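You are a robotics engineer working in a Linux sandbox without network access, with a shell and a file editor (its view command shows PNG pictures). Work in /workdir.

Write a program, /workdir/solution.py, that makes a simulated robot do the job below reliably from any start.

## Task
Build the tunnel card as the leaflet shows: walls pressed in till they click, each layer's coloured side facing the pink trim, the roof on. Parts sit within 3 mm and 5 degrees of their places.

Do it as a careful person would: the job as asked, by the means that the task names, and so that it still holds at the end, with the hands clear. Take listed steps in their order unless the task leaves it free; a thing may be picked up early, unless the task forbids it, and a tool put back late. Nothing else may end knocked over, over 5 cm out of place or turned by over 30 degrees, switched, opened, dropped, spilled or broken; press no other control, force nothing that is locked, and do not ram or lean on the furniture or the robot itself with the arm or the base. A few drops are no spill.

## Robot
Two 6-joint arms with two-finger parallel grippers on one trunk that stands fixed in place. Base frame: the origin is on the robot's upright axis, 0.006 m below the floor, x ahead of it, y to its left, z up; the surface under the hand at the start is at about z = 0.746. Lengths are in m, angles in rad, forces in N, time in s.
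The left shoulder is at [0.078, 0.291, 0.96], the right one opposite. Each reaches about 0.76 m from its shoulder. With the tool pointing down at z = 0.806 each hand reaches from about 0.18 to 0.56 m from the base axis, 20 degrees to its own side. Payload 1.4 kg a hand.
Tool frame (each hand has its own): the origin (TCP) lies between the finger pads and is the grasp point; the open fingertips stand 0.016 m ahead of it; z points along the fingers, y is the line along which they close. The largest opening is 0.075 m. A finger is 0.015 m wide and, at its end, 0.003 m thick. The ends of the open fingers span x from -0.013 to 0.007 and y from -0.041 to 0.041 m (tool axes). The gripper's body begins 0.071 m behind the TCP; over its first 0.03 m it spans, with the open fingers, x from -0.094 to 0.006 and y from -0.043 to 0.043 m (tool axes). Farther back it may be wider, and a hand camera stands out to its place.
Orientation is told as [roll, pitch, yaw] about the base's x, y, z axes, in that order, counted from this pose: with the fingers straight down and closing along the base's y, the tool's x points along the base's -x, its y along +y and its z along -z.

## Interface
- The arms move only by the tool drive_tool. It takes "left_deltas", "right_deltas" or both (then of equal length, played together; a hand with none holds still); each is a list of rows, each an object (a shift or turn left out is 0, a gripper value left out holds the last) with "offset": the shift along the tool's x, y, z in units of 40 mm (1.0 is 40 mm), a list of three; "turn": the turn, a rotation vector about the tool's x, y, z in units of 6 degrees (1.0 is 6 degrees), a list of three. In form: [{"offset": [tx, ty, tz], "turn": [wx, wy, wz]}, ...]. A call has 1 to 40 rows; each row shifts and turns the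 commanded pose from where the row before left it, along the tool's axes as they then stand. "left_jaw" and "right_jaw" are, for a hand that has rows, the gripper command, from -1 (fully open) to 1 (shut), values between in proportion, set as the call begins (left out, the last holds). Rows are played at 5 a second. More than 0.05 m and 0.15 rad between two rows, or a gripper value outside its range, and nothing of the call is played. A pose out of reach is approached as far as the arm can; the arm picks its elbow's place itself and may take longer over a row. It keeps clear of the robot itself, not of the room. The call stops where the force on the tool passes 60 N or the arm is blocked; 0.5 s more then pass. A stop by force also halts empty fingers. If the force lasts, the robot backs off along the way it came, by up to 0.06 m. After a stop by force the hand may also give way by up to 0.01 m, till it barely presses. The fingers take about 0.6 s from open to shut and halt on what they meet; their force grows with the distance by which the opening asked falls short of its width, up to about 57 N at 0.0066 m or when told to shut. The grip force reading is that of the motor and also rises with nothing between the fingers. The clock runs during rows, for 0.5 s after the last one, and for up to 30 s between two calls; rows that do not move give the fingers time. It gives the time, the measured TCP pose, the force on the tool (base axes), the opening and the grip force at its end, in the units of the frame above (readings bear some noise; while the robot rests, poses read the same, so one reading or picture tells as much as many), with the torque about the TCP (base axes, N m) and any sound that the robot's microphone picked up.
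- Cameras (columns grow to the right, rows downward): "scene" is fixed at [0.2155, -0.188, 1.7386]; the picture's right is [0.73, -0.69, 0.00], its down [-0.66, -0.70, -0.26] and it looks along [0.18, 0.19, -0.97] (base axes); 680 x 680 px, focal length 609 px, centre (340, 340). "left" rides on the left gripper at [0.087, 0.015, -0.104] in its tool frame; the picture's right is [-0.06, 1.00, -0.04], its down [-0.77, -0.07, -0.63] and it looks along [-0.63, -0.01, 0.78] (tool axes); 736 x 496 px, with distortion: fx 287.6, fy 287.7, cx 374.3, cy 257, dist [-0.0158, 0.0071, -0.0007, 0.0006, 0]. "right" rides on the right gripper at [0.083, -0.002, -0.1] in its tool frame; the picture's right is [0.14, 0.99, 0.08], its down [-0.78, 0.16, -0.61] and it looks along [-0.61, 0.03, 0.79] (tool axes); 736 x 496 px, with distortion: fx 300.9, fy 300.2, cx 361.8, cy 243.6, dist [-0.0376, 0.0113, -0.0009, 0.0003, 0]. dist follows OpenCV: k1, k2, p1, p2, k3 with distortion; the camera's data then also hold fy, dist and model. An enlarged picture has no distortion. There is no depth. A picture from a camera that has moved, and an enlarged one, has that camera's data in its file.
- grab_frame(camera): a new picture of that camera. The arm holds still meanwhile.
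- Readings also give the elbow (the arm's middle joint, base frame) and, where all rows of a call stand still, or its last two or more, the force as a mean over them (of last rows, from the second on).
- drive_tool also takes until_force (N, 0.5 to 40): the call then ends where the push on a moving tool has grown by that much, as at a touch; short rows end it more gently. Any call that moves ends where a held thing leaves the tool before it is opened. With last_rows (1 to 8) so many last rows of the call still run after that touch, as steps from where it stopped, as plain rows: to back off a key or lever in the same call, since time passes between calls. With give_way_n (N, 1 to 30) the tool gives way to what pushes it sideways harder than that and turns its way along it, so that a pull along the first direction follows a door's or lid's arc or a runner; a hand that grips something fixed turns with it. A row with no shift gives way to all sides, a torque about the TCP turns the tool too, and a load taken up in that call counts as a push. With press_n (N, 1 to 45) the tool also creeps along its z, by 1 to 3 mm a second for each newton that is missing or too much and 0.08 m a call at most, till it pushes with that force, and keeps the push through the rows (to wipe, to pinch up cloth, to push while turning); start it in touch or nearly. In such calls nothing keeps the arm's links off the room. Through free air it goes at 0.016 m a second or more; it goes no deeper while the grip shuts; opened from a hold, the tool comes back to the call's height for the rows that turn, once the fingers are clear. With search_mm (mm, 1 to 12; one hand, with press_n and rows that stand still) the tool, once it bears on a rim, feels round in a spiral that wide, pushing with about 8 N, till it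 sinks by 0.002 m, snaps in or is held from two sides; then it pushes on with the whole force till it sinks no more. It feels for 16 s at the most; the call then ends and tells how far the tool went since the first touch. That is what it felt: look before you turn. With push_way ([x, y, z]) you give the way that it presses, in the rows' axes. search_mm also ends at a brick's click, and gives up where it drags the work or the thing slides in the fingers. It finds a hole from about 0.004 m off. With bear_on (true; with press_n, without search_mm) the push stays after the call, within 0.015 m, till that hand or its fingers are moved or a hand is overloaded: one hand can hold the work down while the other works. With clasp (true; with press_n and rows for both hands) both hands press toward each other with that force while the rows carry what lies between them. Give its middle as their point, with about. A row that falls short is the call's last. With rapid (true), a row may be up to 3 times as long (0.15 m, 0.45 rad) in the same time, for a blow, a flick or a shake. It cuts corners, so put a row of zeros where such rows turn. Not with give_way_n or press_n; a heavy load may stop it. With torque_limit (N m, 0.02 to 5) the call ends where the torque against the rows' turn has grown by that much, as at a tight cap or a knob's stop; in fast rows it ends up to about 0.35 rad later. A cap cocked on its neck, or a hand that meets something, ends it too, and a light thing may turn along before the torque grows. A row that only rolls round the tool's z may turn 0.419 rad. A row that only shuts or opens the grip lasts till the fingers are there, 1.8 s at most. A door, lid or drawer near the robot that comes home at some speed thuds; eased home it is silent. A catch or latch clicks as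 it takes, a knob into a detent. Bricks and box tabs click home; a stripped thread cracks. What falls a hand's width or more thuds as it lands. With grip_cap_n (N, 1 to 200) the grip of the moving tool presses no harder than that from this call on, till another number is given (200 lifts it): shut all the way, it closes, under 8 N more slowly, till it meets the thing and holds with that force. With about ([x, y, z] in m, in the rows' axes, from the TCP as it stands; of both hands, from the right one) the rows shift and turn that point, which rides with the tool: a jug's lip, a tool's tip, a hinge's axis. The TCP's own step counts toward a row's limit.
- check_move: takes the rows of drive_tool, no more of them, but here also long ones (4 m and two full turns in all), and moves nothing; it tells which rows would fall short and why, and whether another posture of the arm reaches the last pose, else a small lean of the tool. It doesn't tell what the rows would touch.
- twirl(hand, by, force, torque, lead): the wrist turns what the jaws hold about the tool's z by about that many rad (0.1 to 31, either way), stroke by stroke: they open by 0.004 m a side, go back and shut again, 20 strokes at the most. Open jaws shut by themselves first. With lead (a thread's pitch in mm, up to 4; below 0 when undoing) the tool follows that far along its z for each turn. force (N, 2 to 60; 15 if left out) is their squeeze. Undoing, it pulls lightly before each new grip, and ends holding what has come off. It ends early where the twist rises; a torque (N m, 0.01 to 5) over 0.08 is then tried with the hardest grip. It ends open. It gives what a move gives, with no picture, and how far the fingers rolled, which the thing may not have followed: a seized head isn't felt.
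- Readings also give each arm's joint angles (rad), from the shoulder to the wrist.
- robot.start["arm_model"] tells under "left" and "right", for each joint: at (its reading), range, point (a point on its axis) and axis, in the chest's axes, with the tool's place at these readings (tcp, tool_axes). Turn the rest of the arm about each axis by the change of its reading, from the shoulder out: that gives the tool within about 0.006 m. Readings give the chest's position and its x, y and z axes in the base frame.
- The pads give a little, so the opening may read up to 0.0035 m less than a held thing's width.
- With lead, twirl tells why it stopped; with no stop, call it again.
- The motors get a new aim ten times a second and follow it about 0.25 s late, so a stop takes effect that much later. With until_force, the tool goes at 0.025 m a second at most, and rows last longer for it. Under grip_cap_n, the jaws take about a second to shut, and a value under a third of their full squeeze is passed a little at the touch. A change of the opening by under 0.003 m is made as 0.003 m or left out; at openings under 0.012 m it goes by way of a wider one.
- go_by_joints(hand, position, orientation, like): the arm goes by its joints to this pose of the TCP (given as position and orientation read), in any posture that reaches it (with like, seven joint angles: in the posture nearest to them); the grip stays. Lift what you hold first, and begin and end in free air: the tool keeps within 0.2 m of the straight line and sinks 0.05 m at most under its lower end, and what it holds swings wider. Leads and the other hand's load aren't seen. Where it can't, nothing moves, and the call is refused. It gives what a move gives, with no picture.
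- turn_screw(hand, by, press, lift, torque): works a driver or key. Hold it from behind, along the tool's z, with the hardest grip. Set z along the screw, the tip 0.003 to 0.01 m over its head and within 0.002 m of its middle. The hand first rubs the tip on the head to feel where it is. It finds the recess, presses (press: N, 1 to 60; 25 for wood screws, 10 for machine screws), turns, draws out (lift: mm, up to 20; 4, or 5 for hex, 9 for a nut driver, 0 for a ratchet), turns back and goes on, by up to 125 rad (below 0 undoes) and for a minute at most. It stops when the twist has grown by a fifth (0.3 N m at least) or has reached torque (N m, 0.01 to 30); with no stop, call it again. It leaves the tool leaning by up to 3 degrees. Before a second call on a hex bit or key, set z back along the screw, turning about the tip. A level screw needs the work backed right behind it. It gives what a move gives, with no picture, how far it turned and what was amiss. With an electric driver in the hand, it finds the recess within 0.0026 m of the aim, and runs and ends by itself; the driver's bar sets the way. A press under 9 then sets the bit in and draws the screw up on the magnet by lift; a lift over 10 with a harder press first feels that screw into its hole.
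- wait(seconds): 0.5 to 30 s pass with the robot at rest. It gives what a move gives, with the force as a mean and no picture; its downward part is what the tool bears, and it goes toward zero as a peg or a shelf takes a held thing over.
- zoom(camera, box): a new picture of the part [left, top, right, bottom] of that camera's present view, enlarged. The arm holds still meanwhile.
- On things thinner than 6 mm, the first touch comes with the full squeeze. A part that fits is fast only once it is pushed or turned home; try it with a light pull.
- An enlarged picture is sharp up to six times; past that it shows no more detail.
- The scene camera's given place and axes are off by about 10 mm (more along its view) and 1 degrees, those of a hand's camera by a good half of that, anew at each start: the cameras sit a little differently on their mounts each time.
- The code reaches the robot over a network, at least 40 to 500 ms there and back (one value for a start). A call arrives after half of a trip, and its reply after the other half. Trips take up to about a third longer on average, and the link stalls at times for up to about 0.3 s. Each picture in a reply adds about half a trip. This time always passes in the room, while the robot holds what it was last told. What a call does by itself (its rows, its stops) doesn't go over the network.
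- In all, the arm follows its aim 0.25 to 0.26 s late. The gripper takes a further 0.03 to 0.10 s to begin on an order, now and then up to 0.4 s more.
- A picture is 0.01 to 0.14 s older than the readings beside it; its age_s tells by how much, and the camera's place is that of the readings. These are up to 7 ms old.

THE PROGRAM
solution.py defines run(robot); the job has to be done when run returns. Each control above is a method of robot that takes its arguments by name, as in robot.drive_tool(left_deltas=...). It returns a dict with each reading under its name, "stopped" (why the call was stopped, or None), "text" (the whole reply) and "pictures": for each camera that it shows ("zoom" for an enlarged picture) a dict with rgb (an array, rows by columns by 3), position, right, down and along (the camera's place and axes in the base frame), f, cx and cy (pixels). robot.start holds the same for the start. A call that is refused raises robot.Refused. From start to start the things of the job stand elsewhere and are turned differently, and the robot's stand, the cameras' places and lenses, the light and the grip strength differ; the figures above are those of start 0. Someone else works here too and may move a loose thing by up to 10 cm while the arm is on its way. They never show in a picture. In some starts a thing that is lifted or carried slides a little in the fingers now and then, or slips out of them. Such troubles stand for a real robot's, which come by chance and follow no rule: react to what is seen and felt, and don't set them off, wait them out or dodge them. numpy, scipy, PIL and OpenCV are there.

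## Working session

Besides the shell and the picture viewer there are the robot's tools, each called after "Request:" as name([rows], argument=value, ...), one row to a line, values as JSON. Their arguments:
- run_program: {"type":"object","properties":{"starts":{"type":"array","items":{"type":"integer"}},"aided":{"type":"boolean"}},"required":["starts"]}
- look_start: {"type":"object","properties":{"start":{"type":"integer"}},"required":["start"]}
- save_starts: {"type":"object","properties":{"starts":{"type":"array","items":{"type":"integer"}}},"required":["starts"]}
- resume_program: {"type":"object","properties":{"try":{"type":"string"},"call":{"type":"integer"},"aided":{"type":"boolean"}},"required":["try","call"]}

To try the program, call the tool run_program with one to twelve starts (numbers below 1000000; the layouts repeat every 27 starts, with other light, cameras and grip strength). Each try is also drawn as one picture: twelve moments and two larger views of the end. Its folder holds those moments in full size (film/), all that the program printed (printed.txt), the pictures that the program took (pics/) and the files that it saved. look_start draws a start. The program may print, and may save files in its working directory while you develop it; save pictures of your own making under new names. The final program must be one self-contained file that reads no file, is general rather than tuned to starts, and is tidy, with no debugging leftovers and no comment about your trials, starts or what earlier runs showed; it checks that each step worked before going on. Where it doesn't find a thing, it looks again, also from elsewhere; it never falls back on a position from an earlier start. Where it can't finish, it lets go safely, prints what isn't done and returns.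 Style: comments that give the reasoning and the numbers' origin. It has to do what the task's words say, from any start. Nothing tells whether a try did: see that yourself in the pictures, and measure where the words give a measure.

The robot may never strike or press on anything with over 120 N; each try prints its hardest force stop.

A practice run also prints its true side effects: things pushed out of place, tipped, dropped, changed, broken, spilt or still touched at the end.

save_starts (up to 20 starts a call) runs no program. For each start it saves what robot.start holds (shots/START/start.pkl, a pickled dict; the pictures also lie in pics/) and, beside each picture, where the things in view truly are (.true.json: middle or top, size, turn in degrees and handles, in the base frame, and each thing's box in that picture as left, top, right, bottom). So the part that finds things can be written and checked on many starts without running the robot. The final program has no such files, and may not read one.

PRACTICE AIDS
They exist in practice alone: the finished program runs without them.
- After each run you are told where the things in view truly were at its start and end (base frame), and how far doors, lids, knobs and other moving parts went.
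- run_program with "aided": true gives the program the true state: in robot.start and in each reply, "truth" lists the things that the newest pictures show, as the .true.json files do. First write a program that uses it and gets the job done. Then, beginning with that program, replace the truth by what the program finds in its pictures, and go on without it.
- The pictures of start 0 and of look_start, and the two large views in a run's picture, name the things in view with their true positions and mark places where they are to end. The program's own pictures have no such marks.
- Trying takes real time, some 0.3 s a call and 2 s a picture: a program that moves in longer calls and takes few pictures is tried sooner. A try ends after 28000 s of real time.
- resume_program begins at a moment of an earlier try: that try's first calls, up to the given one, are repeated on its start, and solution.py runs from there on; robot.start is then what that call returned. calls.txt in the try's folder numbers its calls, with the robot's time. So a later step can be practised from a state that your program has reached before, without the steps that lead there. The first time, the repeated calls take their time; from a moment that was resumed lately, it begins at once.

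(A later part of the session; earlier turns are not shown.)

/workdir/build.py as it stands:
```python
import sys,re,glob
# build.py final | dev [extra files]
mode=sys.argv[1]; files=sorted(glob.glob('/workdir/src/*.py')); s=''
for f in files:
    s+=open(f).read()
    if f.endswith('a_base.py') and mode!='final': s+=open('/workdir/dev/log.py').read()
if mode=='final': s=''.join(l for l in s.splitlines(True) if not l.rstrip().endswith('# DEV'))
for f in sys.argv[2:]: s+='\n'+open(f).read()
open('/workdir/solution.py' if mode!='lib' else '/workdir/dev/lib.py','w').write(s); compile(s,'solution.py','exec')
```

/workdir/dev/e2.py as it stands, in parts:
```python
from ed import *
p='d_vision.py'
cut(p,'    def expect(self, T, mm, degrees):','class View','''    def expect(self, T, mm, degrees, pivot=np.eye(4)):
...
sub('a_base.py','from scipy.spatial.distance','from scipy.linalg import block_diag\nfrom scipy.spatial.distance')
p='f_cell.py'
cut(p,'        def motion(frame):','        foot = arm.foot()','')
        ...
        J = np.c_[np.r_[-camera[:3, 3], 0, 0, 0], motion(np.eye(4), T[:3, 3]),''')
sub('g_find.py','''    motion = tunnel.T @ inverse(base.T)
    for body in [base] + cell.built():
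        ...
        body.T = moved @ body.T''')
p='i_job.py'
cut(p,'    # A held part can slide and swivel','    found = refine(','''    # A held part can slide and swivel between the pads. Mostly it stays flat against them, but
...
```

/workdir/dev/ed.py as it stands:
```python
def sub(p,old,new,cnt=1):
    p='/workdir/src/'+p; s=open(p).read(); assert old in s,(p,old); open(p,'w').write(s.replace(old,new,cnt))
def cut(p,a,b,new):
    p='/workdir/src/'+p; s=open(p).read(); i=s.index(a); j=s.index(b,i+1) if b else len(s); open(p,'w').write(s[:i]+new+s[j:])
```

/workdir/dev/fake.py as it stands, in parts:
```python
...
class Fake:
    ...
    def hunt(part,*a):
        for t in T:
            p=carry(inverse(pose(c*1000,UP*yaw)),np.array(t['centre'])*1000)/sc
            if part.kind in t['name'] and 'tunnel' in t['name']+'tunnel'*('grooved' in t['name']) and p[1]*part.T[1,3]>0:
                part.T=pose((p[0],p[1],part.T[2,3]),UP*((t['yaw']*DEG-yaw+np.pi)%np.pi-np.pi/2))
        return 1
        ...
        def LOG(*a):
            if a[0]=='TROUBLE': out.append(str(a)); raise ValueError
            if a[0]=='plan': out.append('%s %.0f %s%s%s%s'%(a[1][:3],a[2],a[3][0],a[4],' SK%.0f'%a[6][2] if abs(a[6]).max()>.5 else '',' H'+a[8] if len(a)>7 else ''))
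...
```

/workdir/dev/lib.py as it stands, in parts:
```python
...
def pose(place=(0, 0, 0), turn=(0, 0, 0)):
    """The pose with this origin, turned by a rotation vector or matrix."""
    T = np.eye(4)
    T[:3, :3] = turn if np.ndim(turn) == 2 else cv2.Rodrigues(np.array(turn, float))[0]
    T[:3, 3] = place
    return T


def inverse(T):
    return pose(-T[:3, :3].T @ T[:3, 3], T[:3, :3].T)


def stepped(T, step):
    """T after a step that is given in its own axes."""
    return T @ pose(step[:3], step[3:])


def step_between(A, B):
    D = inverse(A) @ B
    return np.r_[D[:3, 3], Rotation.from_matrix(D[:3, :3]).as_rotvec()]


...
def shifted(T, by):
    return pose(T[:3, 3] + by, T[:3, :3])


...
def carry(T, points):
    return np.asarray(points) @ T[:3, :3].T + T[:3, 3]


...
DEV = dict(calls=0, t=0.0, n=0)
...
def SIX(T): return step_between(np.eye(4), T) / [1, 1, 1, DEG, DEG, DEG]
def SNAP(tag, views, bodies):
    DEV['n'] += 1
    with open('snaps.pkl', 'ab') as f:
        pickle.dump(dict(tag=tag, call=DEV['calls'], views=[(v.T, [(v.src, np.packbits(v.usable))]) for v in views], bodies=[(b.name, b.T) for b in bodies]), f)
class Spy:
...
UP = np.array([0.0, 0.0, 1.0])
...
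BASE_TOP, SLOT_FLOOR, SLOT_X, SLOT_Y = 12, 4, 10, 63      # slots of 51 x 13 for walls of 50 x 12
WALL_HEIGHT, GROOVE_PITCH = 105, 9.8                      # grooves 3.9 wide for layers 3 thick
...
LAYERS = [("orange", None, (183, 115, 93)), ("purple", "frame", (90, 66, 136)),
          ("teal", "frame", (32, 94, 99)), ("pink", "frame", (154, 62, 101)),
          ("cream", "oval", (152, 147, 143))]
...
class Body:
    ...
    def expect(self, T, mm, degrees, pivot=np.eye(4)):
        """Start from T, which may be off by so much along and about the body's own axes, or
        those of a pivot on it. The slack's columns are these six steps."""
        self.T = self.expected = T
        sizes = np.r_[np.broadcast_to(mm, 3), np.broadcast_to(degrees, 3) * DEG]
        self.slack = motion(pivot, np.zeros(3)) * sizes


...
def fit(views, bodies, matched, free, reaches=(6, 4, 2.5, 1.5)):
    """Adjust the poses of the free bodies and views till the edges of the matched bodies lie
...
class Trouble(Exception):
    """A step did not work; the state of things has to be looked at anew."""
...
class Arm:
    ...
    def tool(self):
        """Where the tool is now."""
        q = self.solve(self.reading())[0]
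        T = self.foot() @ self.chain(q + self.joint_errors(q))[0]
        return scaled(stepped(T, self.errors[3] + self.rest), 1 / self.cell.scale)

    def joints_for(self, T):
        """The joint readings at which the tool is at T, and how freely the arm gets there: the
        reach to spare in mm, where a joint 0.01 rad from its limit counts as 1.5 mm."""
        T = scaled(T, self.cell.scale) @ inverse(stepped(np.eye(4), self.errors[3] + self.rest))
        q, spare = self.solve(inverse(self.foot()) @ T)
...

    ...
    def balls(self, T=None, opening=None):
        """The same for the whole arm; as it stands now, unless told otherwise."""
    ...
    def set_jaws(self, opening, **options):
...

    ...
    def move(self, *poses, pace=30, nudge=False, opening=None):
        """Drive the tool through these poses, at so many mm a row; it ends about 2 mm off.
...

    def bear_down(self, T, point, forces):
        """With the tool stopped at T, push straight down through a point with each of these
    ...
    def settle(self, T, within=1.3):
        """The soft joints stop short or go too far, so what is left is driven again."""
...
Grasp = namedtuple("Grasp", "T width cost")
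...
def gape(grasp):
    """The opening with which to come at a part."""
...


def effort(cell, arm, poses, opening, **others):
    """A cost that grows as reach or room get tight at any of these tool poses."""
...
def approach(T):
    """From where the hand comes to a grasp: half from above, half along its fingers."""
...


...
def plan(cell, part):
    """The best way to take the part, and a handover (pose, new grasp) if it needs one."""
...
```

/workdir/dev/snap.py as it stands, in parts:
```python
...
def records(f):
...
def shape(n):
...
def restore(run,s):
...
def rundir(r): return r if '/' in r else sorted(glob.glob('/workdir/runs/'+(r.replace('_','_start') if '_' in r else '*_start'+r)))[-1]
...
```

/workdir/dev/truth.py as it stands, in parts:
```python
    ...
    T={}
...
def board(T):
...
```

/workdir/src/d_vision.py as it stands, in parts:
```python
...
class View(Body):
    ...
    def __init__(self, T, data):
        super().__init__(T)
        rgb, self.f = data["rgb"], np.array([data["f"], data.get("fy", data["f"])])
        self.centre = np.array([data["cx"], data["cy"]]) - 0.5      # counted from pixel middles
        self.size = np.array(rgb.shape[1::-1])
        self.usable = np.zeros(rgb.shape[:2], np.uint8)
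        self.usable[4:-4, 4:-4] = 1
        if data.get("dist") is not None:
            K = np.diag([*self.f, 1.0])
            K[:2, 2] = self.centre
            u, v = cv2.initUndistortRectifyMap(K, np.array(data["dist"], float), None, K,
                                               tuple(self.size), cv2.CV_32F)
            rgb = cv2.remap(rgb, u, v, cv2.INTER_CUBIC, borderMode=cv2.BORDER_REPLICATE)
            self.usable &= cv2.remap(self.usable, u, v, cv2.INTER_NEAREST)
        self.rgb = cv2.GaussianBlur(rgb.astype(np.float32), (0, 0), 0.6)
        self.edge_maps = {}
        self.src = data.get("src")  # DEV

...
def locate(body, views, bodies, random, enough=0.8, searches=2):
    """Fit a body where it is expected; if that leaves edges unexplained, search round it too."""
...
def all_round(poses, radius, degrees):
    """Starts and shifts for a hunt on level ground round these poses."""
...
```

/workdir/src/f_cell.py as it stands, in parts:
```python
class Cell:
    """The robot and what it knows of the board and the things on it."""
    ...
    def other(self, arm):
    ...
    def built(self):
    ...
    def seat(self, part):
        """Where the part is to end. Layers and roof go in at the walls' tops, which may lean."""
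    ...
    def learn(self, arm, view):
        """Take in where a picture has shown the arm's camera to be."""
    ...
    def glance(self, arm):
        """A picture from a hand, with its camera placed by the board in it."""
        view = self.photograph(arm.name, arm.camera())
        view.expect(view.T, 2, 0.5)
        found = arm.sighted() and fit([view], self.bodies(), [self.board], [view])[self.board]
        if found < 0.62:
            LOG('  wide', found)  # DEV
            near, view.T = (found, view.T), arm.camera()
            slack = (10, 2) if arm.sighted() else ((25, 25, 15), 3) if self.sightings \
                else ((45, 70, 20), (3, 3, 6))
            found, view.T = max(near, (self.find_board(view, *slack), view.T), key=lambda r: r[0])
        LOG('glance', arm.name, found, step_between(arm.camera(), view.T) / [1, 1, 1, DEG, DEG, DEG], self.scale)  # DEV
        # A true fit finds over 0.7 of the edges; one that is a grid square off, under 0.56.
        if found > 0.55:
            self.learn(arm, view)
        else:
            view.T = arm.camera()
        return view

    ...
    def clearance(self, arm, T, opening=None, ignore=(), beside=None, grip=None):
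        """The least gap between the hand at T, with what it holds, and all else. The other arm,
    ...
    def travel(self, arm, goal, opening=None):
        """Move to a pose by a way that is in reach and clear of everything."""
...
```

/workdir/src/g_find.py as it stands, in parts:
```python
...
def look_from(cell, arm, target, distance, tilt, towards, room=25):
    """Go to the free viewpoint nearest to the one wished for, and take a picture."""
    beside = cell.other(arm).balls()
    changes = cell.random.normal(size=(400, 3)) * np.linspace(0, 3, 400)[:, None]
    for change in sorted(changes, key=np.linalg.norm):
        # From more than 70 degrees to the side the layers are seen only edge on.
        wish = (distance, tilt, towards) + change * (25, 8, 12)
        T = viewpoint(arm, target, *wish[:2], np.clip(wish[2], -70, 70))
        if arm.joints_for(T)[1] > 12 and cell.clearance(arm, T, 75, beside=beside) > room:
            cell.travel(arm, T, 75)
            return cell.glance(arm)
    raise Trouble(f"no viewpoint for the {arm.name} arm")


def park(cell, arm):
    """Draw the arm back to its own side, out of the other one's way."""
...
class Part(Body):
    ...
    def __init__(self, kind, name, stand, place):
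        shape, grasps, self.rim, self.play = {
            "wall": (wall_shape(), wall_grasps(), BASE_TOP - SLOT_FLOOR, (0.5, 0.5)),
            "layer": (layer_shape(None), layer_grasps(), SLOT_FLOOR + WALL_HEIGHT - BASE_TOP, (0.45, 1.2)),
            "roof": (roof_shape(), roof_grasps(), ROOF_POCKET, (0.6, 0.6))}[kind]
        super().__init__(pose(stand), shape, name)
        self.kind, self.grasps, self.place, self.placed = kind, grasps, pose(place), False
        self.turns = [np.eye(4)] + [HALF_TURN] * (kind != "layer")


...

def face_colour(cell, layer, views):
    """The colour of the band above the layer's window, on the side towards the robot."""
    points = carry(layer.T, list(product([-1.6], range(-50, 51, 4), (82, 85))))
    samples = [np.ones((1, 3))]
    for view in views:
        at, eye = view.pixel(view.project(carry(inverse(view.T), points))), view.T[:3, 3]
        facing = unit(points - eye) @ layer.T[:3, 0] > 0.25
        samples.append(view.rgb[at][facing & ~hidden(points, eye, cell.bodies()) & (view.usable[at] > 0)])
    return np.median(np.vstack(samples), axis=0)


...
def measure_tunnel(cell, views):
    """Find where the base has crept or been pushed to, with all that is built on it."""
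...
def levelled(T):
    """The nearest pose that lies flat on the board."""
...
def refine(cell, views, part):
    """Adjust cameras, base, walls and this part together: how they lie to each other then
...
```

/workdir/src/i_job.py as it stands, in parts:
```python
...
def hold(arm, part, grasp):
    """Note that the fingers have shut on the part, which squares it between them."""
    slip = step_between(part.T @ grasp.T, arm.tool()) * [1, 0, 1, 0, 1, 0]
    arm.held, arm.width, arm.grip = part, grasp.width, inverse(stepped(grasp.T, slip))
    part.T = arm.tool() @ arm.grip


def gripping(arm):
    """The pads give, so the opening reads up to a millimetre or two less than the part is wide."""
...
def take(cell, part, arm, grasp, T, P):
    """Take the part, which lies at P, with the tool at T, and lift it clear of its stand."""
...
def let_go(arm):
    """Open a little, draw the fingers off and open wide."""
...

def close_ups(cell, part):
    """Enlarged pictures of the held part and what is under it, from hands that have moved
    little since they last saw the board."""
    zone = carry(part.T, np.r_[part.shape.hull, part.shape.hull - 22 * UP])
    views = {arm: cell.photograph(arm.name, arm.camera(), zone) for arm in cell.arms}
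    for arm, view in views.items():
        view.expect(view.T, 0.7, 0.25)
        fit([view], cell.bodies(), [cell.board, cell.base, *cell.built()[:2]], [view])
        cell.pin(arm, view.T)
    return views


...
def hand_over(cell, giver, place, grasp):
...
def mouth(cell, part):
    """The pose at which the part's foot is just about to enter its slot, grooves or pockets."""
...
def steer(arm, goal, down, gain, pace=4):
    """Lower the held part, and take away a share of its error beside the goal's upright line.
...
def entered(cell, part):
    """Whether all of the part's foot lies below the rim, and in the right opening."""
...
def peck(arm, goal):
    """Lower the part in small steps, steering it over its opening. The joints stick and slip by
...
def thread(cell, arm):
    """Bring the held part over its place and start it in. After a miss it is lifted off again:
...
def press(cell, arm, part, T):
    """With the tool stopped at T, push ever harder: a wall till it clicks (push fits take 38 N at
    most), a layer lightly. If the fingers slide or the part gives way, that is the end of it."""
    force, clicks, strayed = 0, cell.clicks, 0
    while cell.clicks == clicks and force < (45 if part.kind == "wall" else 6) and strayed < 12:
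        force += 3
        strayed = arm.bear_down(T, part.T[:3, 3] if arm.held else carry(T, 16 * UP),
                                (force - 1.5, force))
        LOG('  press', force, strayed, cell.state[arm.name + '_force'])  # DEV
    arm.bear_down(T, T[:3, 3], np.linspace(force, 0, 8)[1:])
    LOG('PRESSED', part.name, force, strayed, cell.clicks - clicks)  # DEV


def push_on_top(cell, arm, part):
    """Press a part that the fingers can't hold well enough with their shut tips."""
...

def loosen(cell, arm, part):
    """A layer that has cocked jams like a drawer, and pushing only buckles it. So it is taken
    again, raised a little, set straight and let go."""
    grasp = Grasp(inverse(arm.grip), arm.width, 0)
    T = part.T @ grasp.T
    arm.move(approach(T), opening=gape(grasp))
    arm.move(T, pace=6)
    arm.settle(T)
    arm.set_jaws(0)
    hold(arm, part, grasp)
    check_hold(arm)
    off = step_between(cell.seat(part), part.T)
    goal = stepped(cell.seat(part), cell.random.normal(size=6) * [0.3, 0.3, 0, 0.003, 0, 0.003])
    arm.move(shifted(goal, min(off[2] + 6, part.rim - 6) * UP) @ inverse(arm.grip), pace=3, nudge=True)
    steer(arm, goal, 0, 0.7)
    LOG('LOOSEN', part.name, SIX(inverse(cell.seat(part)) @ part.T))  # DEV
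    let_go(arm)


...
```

```bash
cd /workdir && cat dev/log.py; python3 dev/sum.py 028; for s in 10 17 20; do echo == $s; grep -E "hunt|PLACED|LOOSEN" runs/028_start$s/log.txt | grep layer | sed -E 's/ +/ /g; s/\[ /[/g' | cut -c1-130 | head -42; done
```

```text
import pickle, time, traceback
np.set_printoptions(precision=2, suppress=True, linewidth=250)
DEV = dict(calls=0, t=0.0, n=0)
def LOG(*a):
    with open('log.txt', 'a') as f:
        print('%d %.0fs' % (DEV['calls'], DEV['t']), *[round(float(x), 3) if isinstance(x, (float, np.floating)) else x for x in a], file=f)
def SIX(T): return step_between(np.eye(4), T) / [1, 1, 1, DEG, DEG, DEG]
def SNAP(tag, views, bodies):
    DEV['n'] += 1
    with open('snaps.pkl', 'ab') as f:
        pickle.dump(dict(tag=tag, call=DEV['calls'], views=[(v.T, [(v.src, np.packbits(v.usable))]) for v in views], bodies=[(b.name, b.T) for b in bodies]), f)
class Spy:
    def __init__(s, robot): s.r = robot; s.start = robot.start; s.Refused = robot.Refused
    def __getattr__(s, name):
        def call(**k):
            if 'cell' in DEV:
                with open('states.pkl', 'ab') as f: pickle.dump((DEV['calls'], STATE(DEV['cell'])), f)
            DEV['calls'] += 1
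            o = getattr(s.r, name)(**k)
            DEV['t'] = o.get('time', DEV['t'])
            for c, d in o.get('pictures', {}).items(): d['src'] = '%03d_%s' % (DEV['calls'], c)
            if name not in ('zoom', 'grab_frame'):
                extra = [l for l in o['text'].split('\n') if not l.startswith(('time', 'left_', 'right_', 'chest', 'left joints', 'right joints'))]
                if extra or o['stopped']: LOG('  TEXT', extra, o['stopped'])
            with open('calls.pkl', 'ab') as f: pickle.dump((DEV['calls'], name, k, {a: b for a, b in o.items() if a != 'pictures'}), f)
            return o
        return call
def GR(G): return '(%.0f %.0f %.0f|t%.0f to%.0f%s)' % (*G[:3, 3], np.degrees(np.arccos(np.clip(-G[2, 2], -1, 1))), np.degrees(np.arctan2(-G[1, 0], -G[0, 0])), ' flip' if G[2, 0] > 0.01 else '')
def STATE(cell):
    return dict(stand=cell.stand, scale=cell.scale, base=cell.base.T, sight=[(a.name, q, T) for a, q, T in cell.sightings],
                arms=[dict({k: getattr(a, k) for k in ('mount', 'command', 'errors', 'rest', 'grip', 'width')}, held=a.held and a.held.name) for a in cell.arms],
                parts=[(p.kind, p.name, p.T, p.place, p.placed) for p in cell.parts])
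def RESTORE(cell, s):
    cell.stand, cell.scale, cell.base.T = s['stand'], s['scale'], s['base']; cell.parts = []
    cell.sightings = [(cell.arms[a == 'right'], q, T) for a, q, T in s['sight']]
    for kind, name, T, place, placed in s['parts']:
        p = Part(kind, name, (0, 0, 0), place[:3, 3]); p.T, p.placed = T, placed; cell.parts.append(p)
        if kind == 'layer': p.shape, p.colour = [(layer_shape(l[1]), l[2]) for l in LAYERS if l[0] in name][0]
    for a, d in zip(cell.arms, s['arms']):
        vars(a).update(d); a.held = next((p for p in cell.parts if p.name == d['held']), None)
10 w37(0.73 4 0 -9 -0 -3 -0) lef:0 P9/18/0 p60(0.34 -1.0 -0.3 2.9 -0.1 -0.8 -0.1) !60<left wall is not in its place> EXC69
12 w37(0.77 1 0 -5 -0 -1 -0) lef:0 P15/15/0 p60(0.90 -0.3 0.2 1.4 0.2 -0.1 -0.1) P15/16/0 p76(0.90 -0.2 0.2 1.4 0.0 -0.0 0.0) P15/13/0 p91(0.89 -0.1 0.3 1.4 0.1 -0.1 -0.2) w102(0.83 2 -0 -4 0 -1 0) rig:0 P18/14/0 p127(0.28 -3.2 -1.0 0.5 3.8 2.1 1.1) !127<right wall is not in its place> !143<free way for the right arm> !149<base is not to be seen> EXC151
13 lef:0 P9/13/0 p60(0.90 -0.2 0.2 1.4 0.1 -0.2 -0.3) P9/13/0 p72(0.86 -0.1 0.4 1.4 0.1 -0.1 -0.2) P9/15/0 p84(0.87 -0.1 0.4 1.4 0.1 -0.1 -0.2) rig:0 P15/13/0 p118(0.24 -3.9 -1.0 -4.3 1.5 2.5 -1.3) !118<right wall is not in its place> !137<free way for the right arm> !139<free way for the right arm> EXC141
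15 lef:0 P15/16/0 p63(0.88 0.0 -0.2 1.4 0.1 -0.1 -0.2) P15/15/0 p77(0.86 0.0 -0.1 1.3 0.0 -0.1 -0.2) P15/15/0 p90(0.85 0.1 -0.1 1.4 0.1 -0.0 -0.2) w101(0.84 2 0 -4 -0 -1 -0) rig:0 P18/14/0 p126(0.20 -5.8 0.1 1.5 4.2 1.8 -1.8) !126<right wall is not in its place> !147<base is not to be seen> !156<base is not to be seen> EXC158
17 lef:0 P15/13/0 p62(0.86 -0.0 -0.1 1.9 1.1 -0.3 0.1) P15/14/0 p77(0.87 0.1 0.0 1.5 0.1 -0.1 0.1) P15/12/0 p91(0.89 0.0 0.0 1.5 0.0 0.0 0.1) w102(0.75 2 0 -5 0 -1 -0) rig:0 P15/15/0 p128(0.58 -0.2 0.1 3.4 0.9 -0.3 0.2) P15/13/0 P15/13/0 p156(0.85 0.0 -0.0 1.2 -0.0 -0.1 0.0) ora:0 pur:0 p218(0.88 -0.6 -0.4 77.7 -0.5 2.8 -0.5) loosen p230(0.32 0.2 -0.5 -1.4 0.1 0.7 0.1) !230<purple layer is not in its place> EXC239
19 w37(0.81 2 0 -4 0 -1 0) lef:1 P15/12/0 p77(0.89 -0.2 -0.1 1.4 -0.1 -0.3 -0.0) P21/14/0 p93(0.90 -0.1 0.0 1.4 0.1 -0.1 -0.1) P18/14/0 p108(0.90 0.2 -0.0 1.4 0.1 0.0 -0.1) rig:3 P15/13/0 p189(0.20 -0.2 0.7 6.3 3.8 1.4 0.5) !189<right wall is not in its place> !204<free way for the right arm> !206<free way for the right arm> EXC208
20 lef:0 P12/20/0 p61(0.88 -0.1 0.1 1.4 0.1 -0.1 -0.9) P9/13/0 p73(0.91 -0.1 0.0 1.4 0.0 -0.0 -0.7) P9/14/0 p84(0.91 -0.1 0.0 1.4 0.1 -0.1 -0.7) rig:0 P15/15/0 p119(0.86 -0.1 0.0 1.3 0.3 -0.4 -0.8) P15/13/0 p133(0.87 0.0 -0.0 1.3 -0.1 -0.1 -0.7) P18/15/0 p148(0.88 0.1 -0.0 1.3 -0.1 -0.1 -0.8) ora:0 pur:0 tea:0 p246(0.93 0.1 0.9 56.7 4.0 0.0 0.2) loosen pin:0 cre:0 roo:0
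21 lef:0 P9/17/0 p60(0.86 -0.1 -0.1 1.3 -0.1 -0.2 -0.6) P9/21/0 p72(0.89 -0.0 0.0 1.4 0.2 -0.1 -0.6) P6/12/0 p82(0.90 -0.1 -0.0 1.4 0.2 -0.1 -0.5) rig:0 P15/14/0 p119(0.18 -0.1 0.8 3.1 4.3 0.8 0.1) !119<right wall is not in its place> !217<right wall did not go in> wide223(0.398) !223<base is not to be seen> EXC225
== 10
== 17
185 259s hunt orange layer 0.505 0.903 [23.94 -0.44 11.78 -0.02 -0.91 0.26]
185 259s hunt orange layer 0.463 0.764 [23.01 1.51 15.57 -1.49 -0.25 0.28]
185 259s hunt orange layer 0.378 0.815 [23.22 2.04 21.91 0.69 -0.29 0.19]
185 259s hunt orange layer 0.272 0.741 [23.38 1.4 27.89 0.61 -0.28 0.22]
185 259s hunt orange layer 0.232 0.453 [22.15 -0.14 82.81 -1.14 1.61 0.08]
187 259s PLACED orange layer 0.938 [-0.16 0.41 -0.2 -0.03 -0.09 -0.11] base [-6.84 -1.04 0.29] 0.898 [196.95 120.27 74.71]
216 302s hunt purple layer 0.374 0.655 [10.89 -3.89 90.69 0.22 2.16 0.09]
216 302s hunt purple layer 0.373 0.715 [10.66 -4.35 90.45 -0.18 2.32 0.14]
216 302s hunt purple layer 0.342 0.53 [10.65 -3.5 77.72 0.23 1.94 0.19]
216 302s hunt purple layer 0.334 0.547 [8.25 -2.81 13.55 1.23 1.37 -0.28]
216 302s hunt purple layer 0.329 0.487 [11.72 -3.3 70.59 0.61 0.95 -0.05]
218 302s PLACED purple layer 0.876 [-0.6 -0.43 77.73 -0.53 2.8 -0.51] base [-7.01 -0.95 0.25] 0.475 [108.83 78.24 142.4 ]
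224 314s LOOSEN purple layer [-1.29 -0.6 81.19 0.2 0.05 0.08]
228 318s hunt purple layer 0.378 0.679 [11.41 -5.63 90.37 0.32 1.73 -0.63]
228 318s hunt purple layer 0.36 0.674 [9.92 -5.36 90.46 0.4 2.89 -0.32]
228 318s hunt purple layer 0.329 0.473 [8.7 -3.84 11.55 -0.02 0.61 -0.84]
228 318s hunt purple layer 0.328 0.534 [10.02 -4.3 77.54 0.25 2.43 -0.05]
228 318s hunt purple layer 0.321 0.502 [10.56 -4. 15.48 -0.22 -0.47 -0.08]
230 318s PLACED purple layer 0.315 [0.24 -0.52 -1.45 0.13 0.71 0.07] base [-6.93 -1.01 0.22] 0.651 [115.64 82.97 152.45]
239 336s hunt purple layer 0.371 0.432 [9.92 -0.72 -0.27 -1.23 0.44 0.94]
239 336s hunt purple layer 0.345 0.482 [4.92 -125.91 0.16 0.84 -0.12 0.66]
239 336s hunt purple layer 0.34 0.363 [2.9 -124.74 1.5 1.14 -1. 6.26]
239 336s hunt purple layer 0.332 0.475 [6.5 -128.16 -1.31 -1.59 -0.22 -1.64]
239 336s hunt purple layer 0.322 0.456 [10.59 1.86 -1.32 0.77 0.68 2.88]
== 20
178 239s hunt orange layer 0.557 0.867 [36.96 -2.38 11.55 0.19 0.18 1.76]
178 239s hunt orange layer 0.486 0.739 [35.15 -3.06 15.13 0.18 1.4 1.76]
178 239s hunt orange layer 0.371 0.596 [34.35 -0.41 28.93 -1.37 1.93 1.54]
178 239s hunt orange layer 0.339 0.513 [32.13 -2.08 31.5 1.17 1.58 1.35]
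178 239s hunt orange layer 0.264 0.424 [36.71 2.82 105.57 -1.05 -0.59 0.86]
180 239s PLACED orange layer 0.962 [0.56 -0.23 -0.01 -0.1 0.03 -0.05] base [6.72 -1.33 1.82] 0.907 [220.71 128.79 102.79]
212 282s hunt purple layer 0.596 0.881 [26.93 1.33 11.43 -0.03 0.26 1.81]
212 282s hunt purple layer 0.546 0.715 [25.45 -1.46 14.95 0.11 1.36 1.72]
212 282s hunt purple layer 0.451 0.668 [20.21 2.01 24.11 0.07 2.98 1.74]
212 282s hunt purple layer 0.369 0.583 [27.15 -1.04 33.03 -0.2 0.42 1.56]
212 282s hunt purple layer 0.246 0.376 [26.57 2.42 101.55 -0.03 -0.06 1.92]
214 282s PLACED purple layer 0.961 [0.76 0.22 0. -0.05 -0.13 -0.07] base [6.69 -1.3 1.79] 0.919 [125.64 83.92 160.52]
244 324s hunt teal layer 0.436 0.561 [13.83 1.39 70.85 3.59 0.27 1.79]
244 324s hunt teal layer 0.431 0.832 [16.48 -0.88 68.42 3.72 0.03 1.94]
244 324s hunt teal layer 0.419 0.496 [17.52 -1.1 29.91 2.43 0.63 1.56]
244 324s hunt teal layer 0.414 0.568 [20.03 0.45 24.32 0.86 -0.71 2.61]
244 324s hunt teal layer 0.399 0.631 [21.87 1.22 19.56 -1.31 -2.1 2.08]
246 324s PLACED teal layer 0.928 [0.15 0.87 56.72 3.96 0.01 0.24] base [6.67 -1.59 1.78] 0.516 [44.2 121.06 124.93]
252 336s LOOSEN teal layer [-0.84 0.47 59.3 -0. 0.03 0.05]
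256 340s hunt teal layer 0.592 0.854 [14.58 -1.32 12.07 0.16 1.43 1.55]
256 340s hunt teal layer 0.565 0.454 [15.39 0.44 17.48 -0.77 0.26 0.48]
256 340s hunt teal layer 0.476 0.666 [19.94 -0.5 23.99 0.63 -2.42 1.44]
256 340s hunt teal layer 0.444 0.643 [19.94 1.14 33.22 -1.47 -1.31 1.71]
256 340s hunt teal layer 0.384 0.626 [16.55 -0.35 38.85 -1.24 -0.22 2.08]
258 340s PLACED teal layer 0.828 [0.45 -0.26 0.02 -0.01 -0.27 -0.19] base [6.66 -1.46 1.75] 0.77 [43.55 118.54 122.48]
288 389s hunt pink layer 0.567 0.842 [9.68 -3.38 11.02 0.3 -1.24 1.59]
288 389s hunt pink layer 0.525 0.844 [7.27 -0.62 12.15 -0.31 0.14 1.51]
288 389s hunt pink layer 0.492 0.878 [6.5 -2.1 28.41 0.51 0.13 1.87]
288 389s hunt pink layer 0.459 0.708 [6.44 -0.61 32.31 -0.52 -0.16 1.48]
288 389s hunt pink layer 0.365 0.695 [5.75 -0.81 42.09 0.19 -0.05 1.6 ]
290 389s PLACED pink layer 0.881 [0.07 0.33 -0.28 -0.01 0.34 -0.17] base [6.66 -1.46 1.72] 0.854 [209.7 83.27 136.67]
316 429s hunt cream layer 0.574 0.823 [0.26 -0.17 11.62 0.02 -1.93 1.3 ]
316 429s hunt cream layer 0.552 0.675 [-1.98 -3.87 15.33 0.05 -0.38 1.36]
316 429s hunt cream layer 0.442 0.569 [-3.02 -3.96 23.42 -1.93 0.43 1.66]
316 429s hunt cream layer 0.393 0.622 [-3.94 -4.41 33.62 -0.96 1.18 1.69]
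316 429s hunt cream layer 0.361 0.514 [-3.3 -2.22 42.65 1.11 0.8 1.68]
318 429s PLACED cream layer 0.946 [-0.15 -0.06 -0.1 -0.13 0.24 -0.24] base [6.74 -1.35 1.77] 0.821 [221.9 201.76 189.13]
```

View /workdir/start0/pics/000_scene.png

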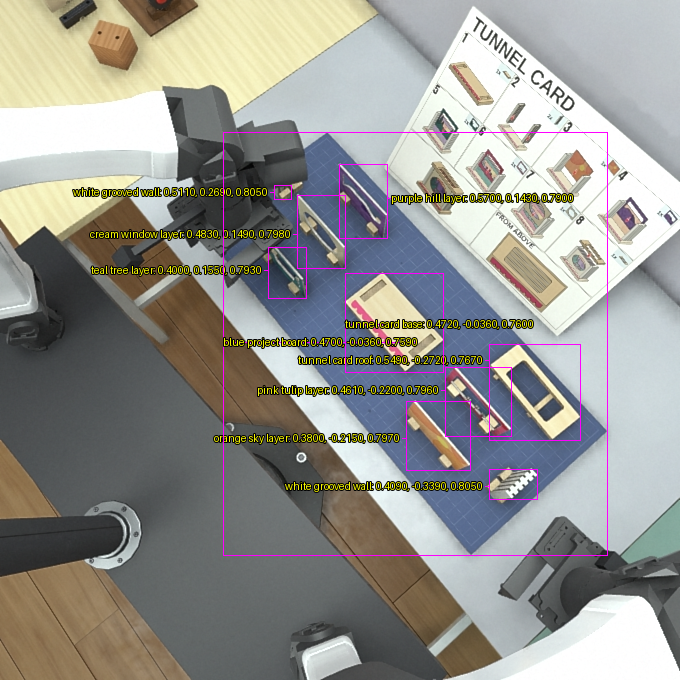

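```bash
cd /workdir && cat dev/snap.py; cat dev/replay.py | head -40; cat dev/fake.py
```

```text
# snap.py RUN [index|tag ...] [-k picture] : overlays of snapshots
import sys; sys.path.insert(0,'/workdir/dev')
from common import *
import subprocess
subprocess.run(['python3','/workdir/build.py','lib'])
import lib; g=vars(lib)
def records(f):
    out=[]
    with open(f,'rb') as h:
        while True:
            try: out.append(pickle.load(h))
            except EOFError: return out
_sh={}
def shape(n):
    if n not in _sh:
        _sh[n]=lib.board_shape() if n=='board' else lib.base_shape() if n=='base' else lib.wall_shape() if 'wall' in n else lib.roof_shape() if 'roof' in n else lib.layer_shape(None if 'orange' in n else 'oval' if 'cream' in n else 'frame')
    return _sh[n]
_map={}
def picfile(run,src_):
    if run not in _map:
        calls=[c[0] for c in records(run+'/calls.pkl') if c[1] in ('grab_frame','zoom')]
        files=sorted(glob.glob(run+'/pics/*.png'),key=lambda f:int(f.split('/')[-1].split('_')[0]))
        _map[run]=dict(zip(calls[::-1],files[::-1]))
    return _map[run][int(src_.split('_')[0])]
def restore(run,s):
    views=[]
    for T,pics in s['views']:
        src_,us=pics[-1]
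        p=lib.View(T,load(picfile(run,src_))); p.src=src_; p.usable=np.unpackbits(us)[:p.usable.size].reshape(p.usable.shape); views.append(p)
    return views,[lib.Body(T,shape(n),n) for n,T in s['bodies']]
def rundir(r): return r if '/' in r else sorted(glob.glob('/workdir/runs/'+(r.replace('_','_start') if '_' in r else '*_start'+r)))[-1]
if __name__=='__main__':
    import argparse
    ap=argparse.ArgumentParser(); ap.add_argument('run'); ap.add_argument('idx',nargs='*',type=int); ap.add_argument('-k',type=int,default=-1); ap.add_argument('-s',type=float,default=1); ap.add_argument('-c',type=int,default=2); ap.add_argument('-v',type=int,nargs='*'); ap.add_argument('-raw',action='store_true')
    a=ap.parse_args(); run=rundir(a.run); S=records(run+'/snaps.pkl')
    if not a.idx: print([(i,s['tag'],s['call']) for i,s in enumerate(S)]); sys.exit()
    ims=[]
    for i in a.idx:
        views,bodies=restore(run,S[i])
        for j,v in enumerate(views):
            if a.v and j not in a.v: continue
            im=overlay(g,v,[] if a.raw else bodies,a.k,a.s*736/v.size[0]); cv2.putText(im,f"{i} {S[i]['tag']} {v.src}",(5,15),0,0.5,(0,255,255),1); ims.append(im)
    tile(ims,min(a.c,len(ims)))
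# replay.py RUN : rerun the run's own program offline on its recorded replies, writing states.pkl (for old runs)
from snap import *
import truth,os
run=rundir(sys.argv[1]); C=records(run+'/calls.pkl'); n=int(sys.argv[1].split('_')[1]); st=truth.start(n)
os.makedirs('/tmp/rp',exist_ok=True); os.chdir('/tmp/rp'); G={}; exec(open(run+'/solution.py').read(),G); out=open(run+'/states.pkl','wb')
class R:
    start=st; i=0
    def __getattr__(s,name):
        def call(**k):
            pickle.dump((s.i,lib.STATE(cell)),out); out.flush()
            c=C[s.i]; s.i+=1; assert c[1]==name,(s.i,name); o=dict(c[3])
            if name in('zoom','grab_frame'): o['pictures']={'zoom' if name=='zoom' else k['camera']:load(picfile(run,'%d_'%c[0]))}
            return o
        return call
cell=G['Cell'](R()); G['build'](cell)
# offline planning test with a kinematic robot and perfect knowledge
import sys; sys.path.insert(0,'/workdir/dev')
from snap import *
from lib import *
import truth
class Fake:
    class Refused(Exception): pass
    def __init__(s,st):
        s.start=st; s.st={k:v for k,v in st.items() if k!='pictures'}; s.n=0; s.rows=0
    def drive_tool(s,**k):
        s.n+=1
        for h in ('left','right'):
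            if h+'_deltas' not in k: continue
            T=pose(np.array(s.st[h+'_position'])*1000,Rotation.from_euler('xyz',s.st[h+'_orientation']).as_matrix()@TOOL_DOWN)
            for r in k[h+'_deltas']:
                o,w=np.array(r.get('offset',(0,0,0)))*40,np.array(r.get('turn',(0,0,0)))*6*DEG; s.rows+=1
                assert np.linalg.norm(o)<50 and np.linalg.norm(w)<.15,(o,w)
                T=stepped(T,np.r_[o,w])
            s.st[h+'_position']=T[:3,3]/1000; s.st[h+'_orientation']=Rotation.from_matrix(T[:3,:3]@TOOL_DOWN).as_euler('xyz')
            if h+'_jaw' in k: s.st[h+'_opening']=(1-k[h+'_jaw'])*.0375 or s.width/1000
        return dict(s.st,stopped=None,text='heard: snap')
def make(n,dx=0,dy=0):
    st=truth.start(n); T=truth.things(n); c,yaw,sc=truth.board(T); rb=Fake(st); cell=Cell(rb); cell.scale=sc; cell.stand=inverse(pose(c*1000+(dx,dy,0),UP*yaw))
    cell.glance=lambda a,**k:None; cell.calibrate_mount=lambda a:True
    def hunt(part,*a):
        for t in T:
            p=carry(inverse(pose(c*1000,UP*yaw)),np.array(t['centre'])*1000)/sc
            if part.kind in t['name'] and 'tunnel' in t['name']+'tunnel'*('grooved' in t['name']) and p[1]*part.T[1,3]>0:
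                part.T=pose((p[0],p[1],part.T[2,3]),UP*((t['yaw']*DEG-yaw+np.pi)%np.pi-np.pi/2))
        return 1
    lib.hunt=hunt; return rb,cell
import collections
lib.still_there=lambda *a:True; lib.watch=lambda *a:1; lib.face_colour=lambda c,l,v:np.array(lib.LAYERS[[2,4,1,0,3][lib.LAYER_STANDS.index(tuple(l.T[:2,3]))]][2]); lib.close_ups=lambda *a:0; lib.height_left=lambda c,p:(setattr(p,"T",c.seat(p)),0)[1]; lib.measure_tunnel=lambda *a:collections.defaultdict(lambda:1); lib.SNAP=lambda *a:None
_take=lib.take
def take(cell,part,arm,grasp,*a): cell.robot.width=grasp.width*cell.scale; return _take(cell,part,arm,grasp,*a)
lib.take=take
_ho=lib.hand_over
def ho(cell,giver,place,grasp): cell.robot.width=grasp.width*cell.scale; return _ho(cell,giver,place,grasp)
lib.hand_over=ho
if __name__=='__main__':
    for n in map(int,sys.argv[1:]):
        out=[]
        def LOG(*a):
            if a[0]=='TROUBLE': out.append(str(a)); raise ValueError
            if a[0]=='plan': out.append('%s %.0f %s%s%s%s'%(a[1][:3],a[2],a[3][0],a[4],' SK%.0f'%a[6][2] if abs(a[6]).max()>.5 else '',' H'+a[8] if len(a)>7 else ''))
        lib.LOG=LOG; rb,cell=make(n); t=time.time()
        try: lib.build(cell)
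        except Exception as e: out.append('FAIL '+repr(e)+' @'+' '.join(f.name for f in traceback.extract_tb(e.__traceback__)))
        print(n,'%.0fs'%(time.time()-t),rb.n,'; '.join(out).replace('to-90','L').replace('to90','R').replace(' to0','').replace(' to-0','').replace('(0 ','(').replace(' 81|',' ').replace(' 0 86|',' '),flush=True)
```

```bash
cd /workdir/dev && cat > t1.py <<'E'
from snap import *
from lib import *
lib.LOG=lambda *a:None
for r in sys.argv[1:]:
    run=rundir(r)
    for s in records(run+'/snaps.pkl'):
        if not (s['tag'].startswith('placed') and 'layer' in s['tag']): continue
        views,bodies=restore(run,s); part=[b for b in bodies if b.name==s['tag'][7:]][0]; base=bodies[1]
        k=[l[0] for l in LAYERS].index(part.name.split()[0]); seat=base.T@pose((SLOT_X+GROOVE_PITCH*(2-k),0,12)); z0=step_between(seat,part.T)[2]
        res={}; t=time.time()
        for z in range(0,100,4):
            part.expect(shifted(seat,z*UP),(1,1,3),2)
            f=fit(views,bodies,[part],[part],(6,4,2.5,1.5))[part]; h=round(step_between(seat,part.T)[2]/2)*2; res[h]=max(res.get(h,0),f)
        print(r,s['call'],part.name[:4],'z%.0f'%z0,' '.join('%d:%.2f'%x for x in sorted(res.items(),key=lambda x:-x[1])[:4]),'%.0fs'%(time.time()-t),flush=True)
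E
OMP_NUM_THREADS=1 python3 t1.py 028_17 028_20 018_3 018_9
```

```text
028_17 187 oran z-0 0:0.95 2:0.77 10:0.67 8:0.66 1s
028_17 218 purp z78 78:0.47 82:0.46 56:0.45 66:0.44 1s
028_17 230 purp z-1 6:0.37 10:0.37 82:0.35 24:0.35 1s
028_20 180 oran z-0 0:0.97 4:0.75 8:0.57 94:0.46 1s
028_20 214 purp z0 0:0.96 4:0.66 6:0.58 10:0.54 1s
028_20 246 teal z57 56:0.93 42:0.51 40:0.51 20:0.43 1s
028_20 258 teal z0 0:0.91 4:0.65 94:0.60 78:0.55 1s
028_20 290 pink z-0 0:0.87 8:0.72 20:0.65 16:0.64 1s
028_20 318 crea z-0 0:0.94 4:0.62 8:0.61 10:0.57 1s
018_3 135 oran z0 0:0.82 90:0.60 92:0.58 10:0.58 0s
018_3 173 purp z-0 0:0.91 12:0.70 10:0.60 18:0.53 1s
018_3 212 teal z0 0:0.82 6:0.68 10:0.65 18:0.61 1s
018_3 247 pink z0 0:0.87 8:0.77 16:0.70 6:0.67 1s
018_3 283 crea z-0 0:0.85 6:0.65 10:0.56 32:0.49 1s
018_9 128 oran z0 0:0.81 4:0.62 30:0.60 18:0.53 0s
018_9 201 purp z-0 0:0.90 10:0.65 16:0.60 24:0.55 0s
018_9 251 teal z0 0:0.92 8:0.77 16:0.72 12:0.71 0s
018_9 286 pink z-0 0:0.93 12:0.75 22:0.73 18:0.71 1s
018_9 325 crea z-0 0:0.82 8:0.71 16:0.66 12:0.61 1s
```

```bash
cd /workdir && cp -r src src_030 && cd dev && cat > e.py <<'E'
from ed import *
f='i_job.py'
sub(f,'''    part.T = arm.tool() @ arm.grip


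def gripping''','''    part.T, part.arm = arm.tool() @ arm.grip, arm


def gripping''')
sub(f,'''def close_ups(cell, part):
    """Enlarged pictures of the held part and what is under it, from hands that have moved
    little since they last saw the board."""
    zone = carry(part.T, np.r_[part.shape.hull, part.shape.hull - 22 * UP])
''','''def close_ups(cell, part):
    """Enlarged pictures of the part and what is under it, from hands that have moved
    little since they last saw the board."""
    zone = carry(part.T, np.r_[part.shape.hull, part.shape.hull - 22 * UP])
''')
sub(f,'''    arm.bear_down(T, T[:3, 3], np.linspace(force, 0, 8)[1:])
''','''    arm.bear_down(T, T[:3, 3], np.linspace(force, 0, 8)[1:])
    part.clicked |= cell.clicks > clicks
''')
cut(f,'def loosen',None,'''def loosen(cell, arm, part, guide):
    """A layer that has caught and cocked jams like a drawer, and pushing only buckles it. So it is
    taken again, raised a little and set straight; then let go, or first guided past that spot."""
    grasp = Grasp(inverse(arm.grip), arm.width, 0)
    T = part.T @ grasp.T
    cell.travel(arm, approach(T), gape(grasp))
    arm.move(T, pace=6)
    arm.settle(T)
    arm.set_jaws(0)
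    hold(arm, part, grasp)
    if gripping(arm):
        height = min(step_between(cell.seat(part), part.T)[2], part.rim - 12)
        goal = stepped(shifted(cell.seat(part), height * UP),
                       cell.random.normal(size=6) * [0.3, 0.5, 0, 0.003, 0, 0.003])
        arm.move(shifted(goal, 6 * UP) @ inverse(arm.grip), pace=3, nudge=True)
        steer(arm, goal, 0, 0.7)
        if guide:
            peck(arm, goal)
    LOG('LOOSEN', part.name, SIX(inverse(cell.seat(part)) @ part.T))  # DEV
    let_go(arm)


def find_at_seat(cell, part):
    """Look for a part that was let go, at its seat and all along its way there."""
    glances = [cell.glance(arm) for arm in cell.arms]
    part.T = cell.seat(part)
    measure_tunnel(cell, glances)
    views = []
    for part.T in (cell.seat(part), mouth(cell, part)):
        views += close_ups(cell, part).values()
        results = []
        for height in range(0, part.rim + 4, 8):
            # The less of it is in, the more it can lean. At its seat, fewer of its edges stand out.
            part.expect(shifted(cell.seat(part), height * UP), (0.7, 0.7, 2.5), 0.7 + height / part.rim)
            found = locate(part, views, cell.bodies(), cell.random)
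            results.append((found + 0.05 * (height == 0), part.T))
        part.expect(max(results, key=lambda result: result[0])[1], 1, 1)
        found = refine(cell, views, part)
        LOG('  scan', np.array([r[0] for r in results]))  # DEV
        if found > 0.78:
            break
    LOG('PLACED', part.name, found, SIX(inverse(cell.base.T @ part.place) @ part.T), 'base', SIX(cell.base.T)[[0, 1, 5]])  # DEV
    SNAP('placed ' + part.name, views, cell.bodies())  # DEV
    return found > 0.55


def send_home(cell, part):
    """See that a part that is started in has gone all the way, and help it if it has not."""
    for attempt in range(10):
        if not find_at_seat(cell, part) or not entered(cell, part):
            raise Trouble(f"the {part.name} is not in its place")
        # A click may go unheard, but it also shows: before it, a wall stands 1.4 mm higher.
        unsure = part.kind == "wall" and not part.clicked
        if step_between(cell.seat(part), part.T)[2] < (0.6 if unsure else 1.6):
            part.placed = True
            return
        arm = part.arm
        if part.kind == "roof":
            break
        if part.kind == "layer" and \\
                cell.clearance(arm, part.T @ inverse(arm.grip), 23, ignore=[part]) > 1:
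            loosen(cell, arm, part, guide=attempt % 2)
        else:
            push_on_top(cell, arm, part)
    raise Trouble(f"the {part.name} does not go home")


def install(cell, part):
    """Take the part from wherever it is now and build it in."""
    held = any(arm.held for arm in cell.arms)
    if not held and (part.kind == "roof" or not entered(cell, part)):
        way, handover = plan(cell, part)
        park(cell, cell.other(way[0]))
        take(cell, part, *way)
        if handover:
            hand_over(cell, part.arm, *handover)
    arm = part.arm
    if arm.held:
        thread(cell, arm)
        # A layer rubs and catches as long as the stiff hand holds it; let go, it slides down.
        if part.kind != "layer":
            press(cell, arm, part, shifted(cell.seat(part), UP) @ inverse(arm.grip))
        let_go(arm)
    send_home(cell, part)


def recover(cell, part):
    """After a mishap: get the hands clear and see where the part is now."""
    for arm in cell.arms:
        if arm.held and (arm is not part.arm or not gripping(arm) or entered(cell, part)):
            let_go(arm)
    if any(arm.held for arm in cell.arms):
        part.arm.move(shifted(part.arm.tool(), 12 * UP), pace=6)
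        return park(cell, cell.other(part.arm))
    cell.robot.grab_frame(camera="scene")  # DEV
    for arm in cell.arms:
        park(cell, arm)
    if np.linalg.norm(step_between(cell.seat(part), part.T)[:2]) < 20:
        for arm in cell.arms:
            look_from(cell, arm, carry(cell.base.T, 80 * UP), 300, 35, -55 * arm.side)
        if find_at_seat(cell, part):
            return
        for arm in cell.arms:
            park(cell, arm)
    seek(cell, part)


def set_down(cell, arm):
    """Put the held part on the nearest free spot of the board."""
    part = arm.held
    spots = [shifted(levelled(part.T), (x, y, 4) - part.T[:3, 3] * [1, 1, 0])
             for x, y in product(range(-120, 121, 20), range(-280, 281, 20))]
    for spot in sorted(spots, key=lambda spot: np.linalg.norm((spot - part.T)[:3, 3])):
        T = spot @ inverse(arm.grip)
        if effort(cell, arm, [T], 75, grip=(part, arm.grip)) < 10:
            cell.travel(arm, T)
            arm.move(shifted(T, -4 * UP), pace=2)
            break
    let_go(arm)


def persist(cell, task, *arguments, remedy=None):
    """Do a task, five times at the most, with a remedy after each mishap. Tells whether it worked."""
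    for attempt in range(5):
        try:
            if attempt and remedy:
                remedy(cell, *arguments)
            task(cell, *arguments)
            return True
        except (Trouble, cell.robot.Refused) as trouble:
            LOG('TROUBLE', trouble)  # DEV
            print(f"Setback: {trouble}.")
    return False


def build(cell):
    done = persist(cell, survey) and all(
        persist(cell, install, part, remedy=recover) for part in cell.parts if not part.placed)
    for arm in sorted(cell.arms, key=lambda arm: arm.held is not None):
        if arm.held:
            persist(cell, set_down, arm)
        persist(cell, park, arm)
    if done:
        print("The tunnel card is built.")
    else:
        print("Not built in:", ", ".join(part.name for part in cell.parts if not part.placed))


def run(robot):
    robot = Spy(robot)  # DEV
    cell = Cell(robot)
    DEV['cell'] = cell  # DEV
    try: return build(cell)  # DEV
    except Exception: LOG(traceback.format_exc()); return print(traceback.format_exc()[-200:])  # DEV
    build(cell)
''')
f='g_find.py'
sub(f,'''        self.kind, self.grasps, self.place, self.placed = kind, grasps, pose(place), False
''','''        self.kind, self.grasps, self.place = kind, grasps, pose(place)
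        self.placed, self.clicked, self.arm = False, False, None        # the arm that held it last
''')
sub(f,'''def face_colour''','''def seek(cell, part):
    """Look for a part that is not where it was."""
    x, y = part.T[:2, 3]
    arm = cell.arms[int(y < 0)]
    views = [look_from(cell, arm, (x, y, 0), 360, tilt, towards * arm.side, 70)
             for tilt, towards in ((5, 0), (20, 20), (20, -50))]
    part.T = shifted(levelled(part.T), 8 * UP * (part.kind == "roof"))
    found = hunt(part, views, cell.bodies(), *all_round([part.T], 100, 48))
    SNAP('hunted ' + part.name, views, cell.bodies())  # DEV
    if found < 0.6: raise ValueError('lost')  # DEV
    if found < 0.6:
        raise Trouble(f"the {part.name} is not to be found")


def face_colour''')
sub(f,'''    """Go to the free viewpoint nearest to the one wished for, and take a picture."""
    beside = cell.other(arm).balls()
''','''    """Go to the free viewpoint nearest to the one wished for, and take a picture. If the board
    is not made out in it, other viewpoints are tried."""
    beside, tried = cell.other(arm).balls(), []
''')
sub(f,'''        if arm.joints_for(T)[1] > 12 and cell.clearance(arm, T, 75, beside=beside) > room:
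            cell.travel(arm, T, 75)
            return cell.glance(arm)
    raise Trouble(f"no viewpoint for the {arm.name} arm")''','''        new = len(tried) < 4 and all(np.linalg.norm(change - old) > 2 for old in tried)
        if new and arm.joints_for(T)[1] > 12 and cell.clearance(arm, T, 75, beside=beside) > room:
            cell.travel(arm, T, 75)
            view = cell.glance(arm)
            if view.sure:
                return view
            tried.append(change)
    raise Trouble(f"the {arm.name} arm finds no view of the board")''')
f='f_cell.py'
sub(f,'''        if found > 0.55:
            self.learn(arm, view)''','''        view.sure = found > 0.6
        if view.sure:
            self.learn(arm, view)''')
sub('d_vision.py','''        self.edge_maps = {}
''','''        self.edge_maps, self.sure = {}, False       # sure: the board has been made out in it
''')
E
python3 e.py; cd ..; python3 build.py final && python3 build.py dev; cat runs/018*/log.txt runs/028*/log.txt | grep glance | awk '{print $5}' | sort -n | head -20 | tr '\n' ' '
sed -i 's/lib.height_left=lambda c,p:(setattr(p,"T",c.seat(p)),0)\[1\]/lib.find_at_seat=lambda c,p:(setattr(p,"T",c.seat(p)),1)[1]/; s/cell.glance=lambda a,\*\*k:None/cell.glance=lambda a,**k:type("V",(),dict(sure=True))/' dev/fake.py; cd dev; (OMP_NUM_THREADS=1 python3 fake.py $(seq 0 13) > /tmp/f1.txt &  OMP_NUM_THREADS=1 python3 fake.py $(seq 14 26) > /tmp/f2.txt; wait); cat /tmp/f1.txt /tmp/f2.txt | grep -E " H|FAIL|SK" | cut -c1-260
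```

```text
each each 0.502 0.504 0.668 0.674 0.674 0.674 0.686 0.69 0.694 0.696 0.697 0.705 0.706 0.711 0.713 0.714 0.714 0.718 14 10s 162 lef 6 l(-2 t35); rig 4 r(-2 t15); ora 7 r(-15 t34 L flip); pur 14 l(15 t62 L) SK7; tea 5 r(0 t54 R); pin 6 r(0 t26 L flip); cre 6 l(0 t62 L); roo 9 r(0 13|t32 R)
16 12s 162 lef 7 l(-2 t45); rig 4 r(-2 t15); ora 7 r(-15 t34 L flip); pur 13 r(-30 t70 R) SK-1; tea 5 r(0 t54 R); pin 6 r(0 t26 L flip); cre 8 l(30 t70 L); roo 9 r(-20 13|t32 R)
18 9s 161 lef 4 l(-2 t15); rig 6 r(-2 t35); ora 5 l(0 t54 L); pur 12 l(0 t54 L) SK7; tea 5 l(0 t46 L); pin 8 r(0 t62 R); cre 5 l(0 t38 L); roo 17 r(-13 -62 18|t40)
24 9s 161 lef 5 l(-2 t25); rig 4 r(-2 t20); ora 6 r(0 t54 R); pur 17 l(0 t62 L) SK7; tea 5 r(0 t54 R); pin 5 r(0 t46 R); cre 6 l(0 t54 L); roo 7 r(-40 11|t40 R)
```

```bash
cd /workdir && python3 - <<'E'
p='dev/log.py'; s=open(p).read()
s=s.replace("parts=[(p.kind, p.name, p.T, p.place, p.placed) for p in cell.parts])","parts=[(p.kind, p.name, p.T, p.place, p.placed, p.clicked, p.arm and p.arm.name) for p in cell.parts])")
s=s.replace("for kind, name, T, place, placed in s['parts']:","for kind, name, T, place, placed, *more in s['parts']:")
s=s.replace("cell.parts.append(p)\n","cell.parts.append(p)\n        if more: p.clicked, p.arm = more[0], more[1] and cell.arms[more[1] == 'right']\n")
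s+="        if a.held: a.held.arm = a\n"
open(p,'w').write(s)
E
python3 build.py dev; tail -8 dev/log.py
```

```text
    cell.sightings = [(cell.arms[a == 'right'], q, T) for a, q, T in s['sight']]
    for kind, name, T, place, placed, *more in s['parts']:
        p = Part(kind, name, (0, 0, 0), place[:3, 3]); p.T, p.placed = T, placed; cell.parts.append(p)
        if more: p.clicked, p.arm = more[0], more[1] and cell.arms[more[1] == 'right']
        if kind == 'layer': p.shape, p.colour = [(layer_shape(l[1]), l[2]) for l in LAYERS if l[0] in name][0]
    for a, d in zip(cell.arms, s['arms']):
        vars(a).update(d); a.held = next((p for p in cell.parts if p.name == d['held']), None)
        if a.held: a.held.arm = a
```

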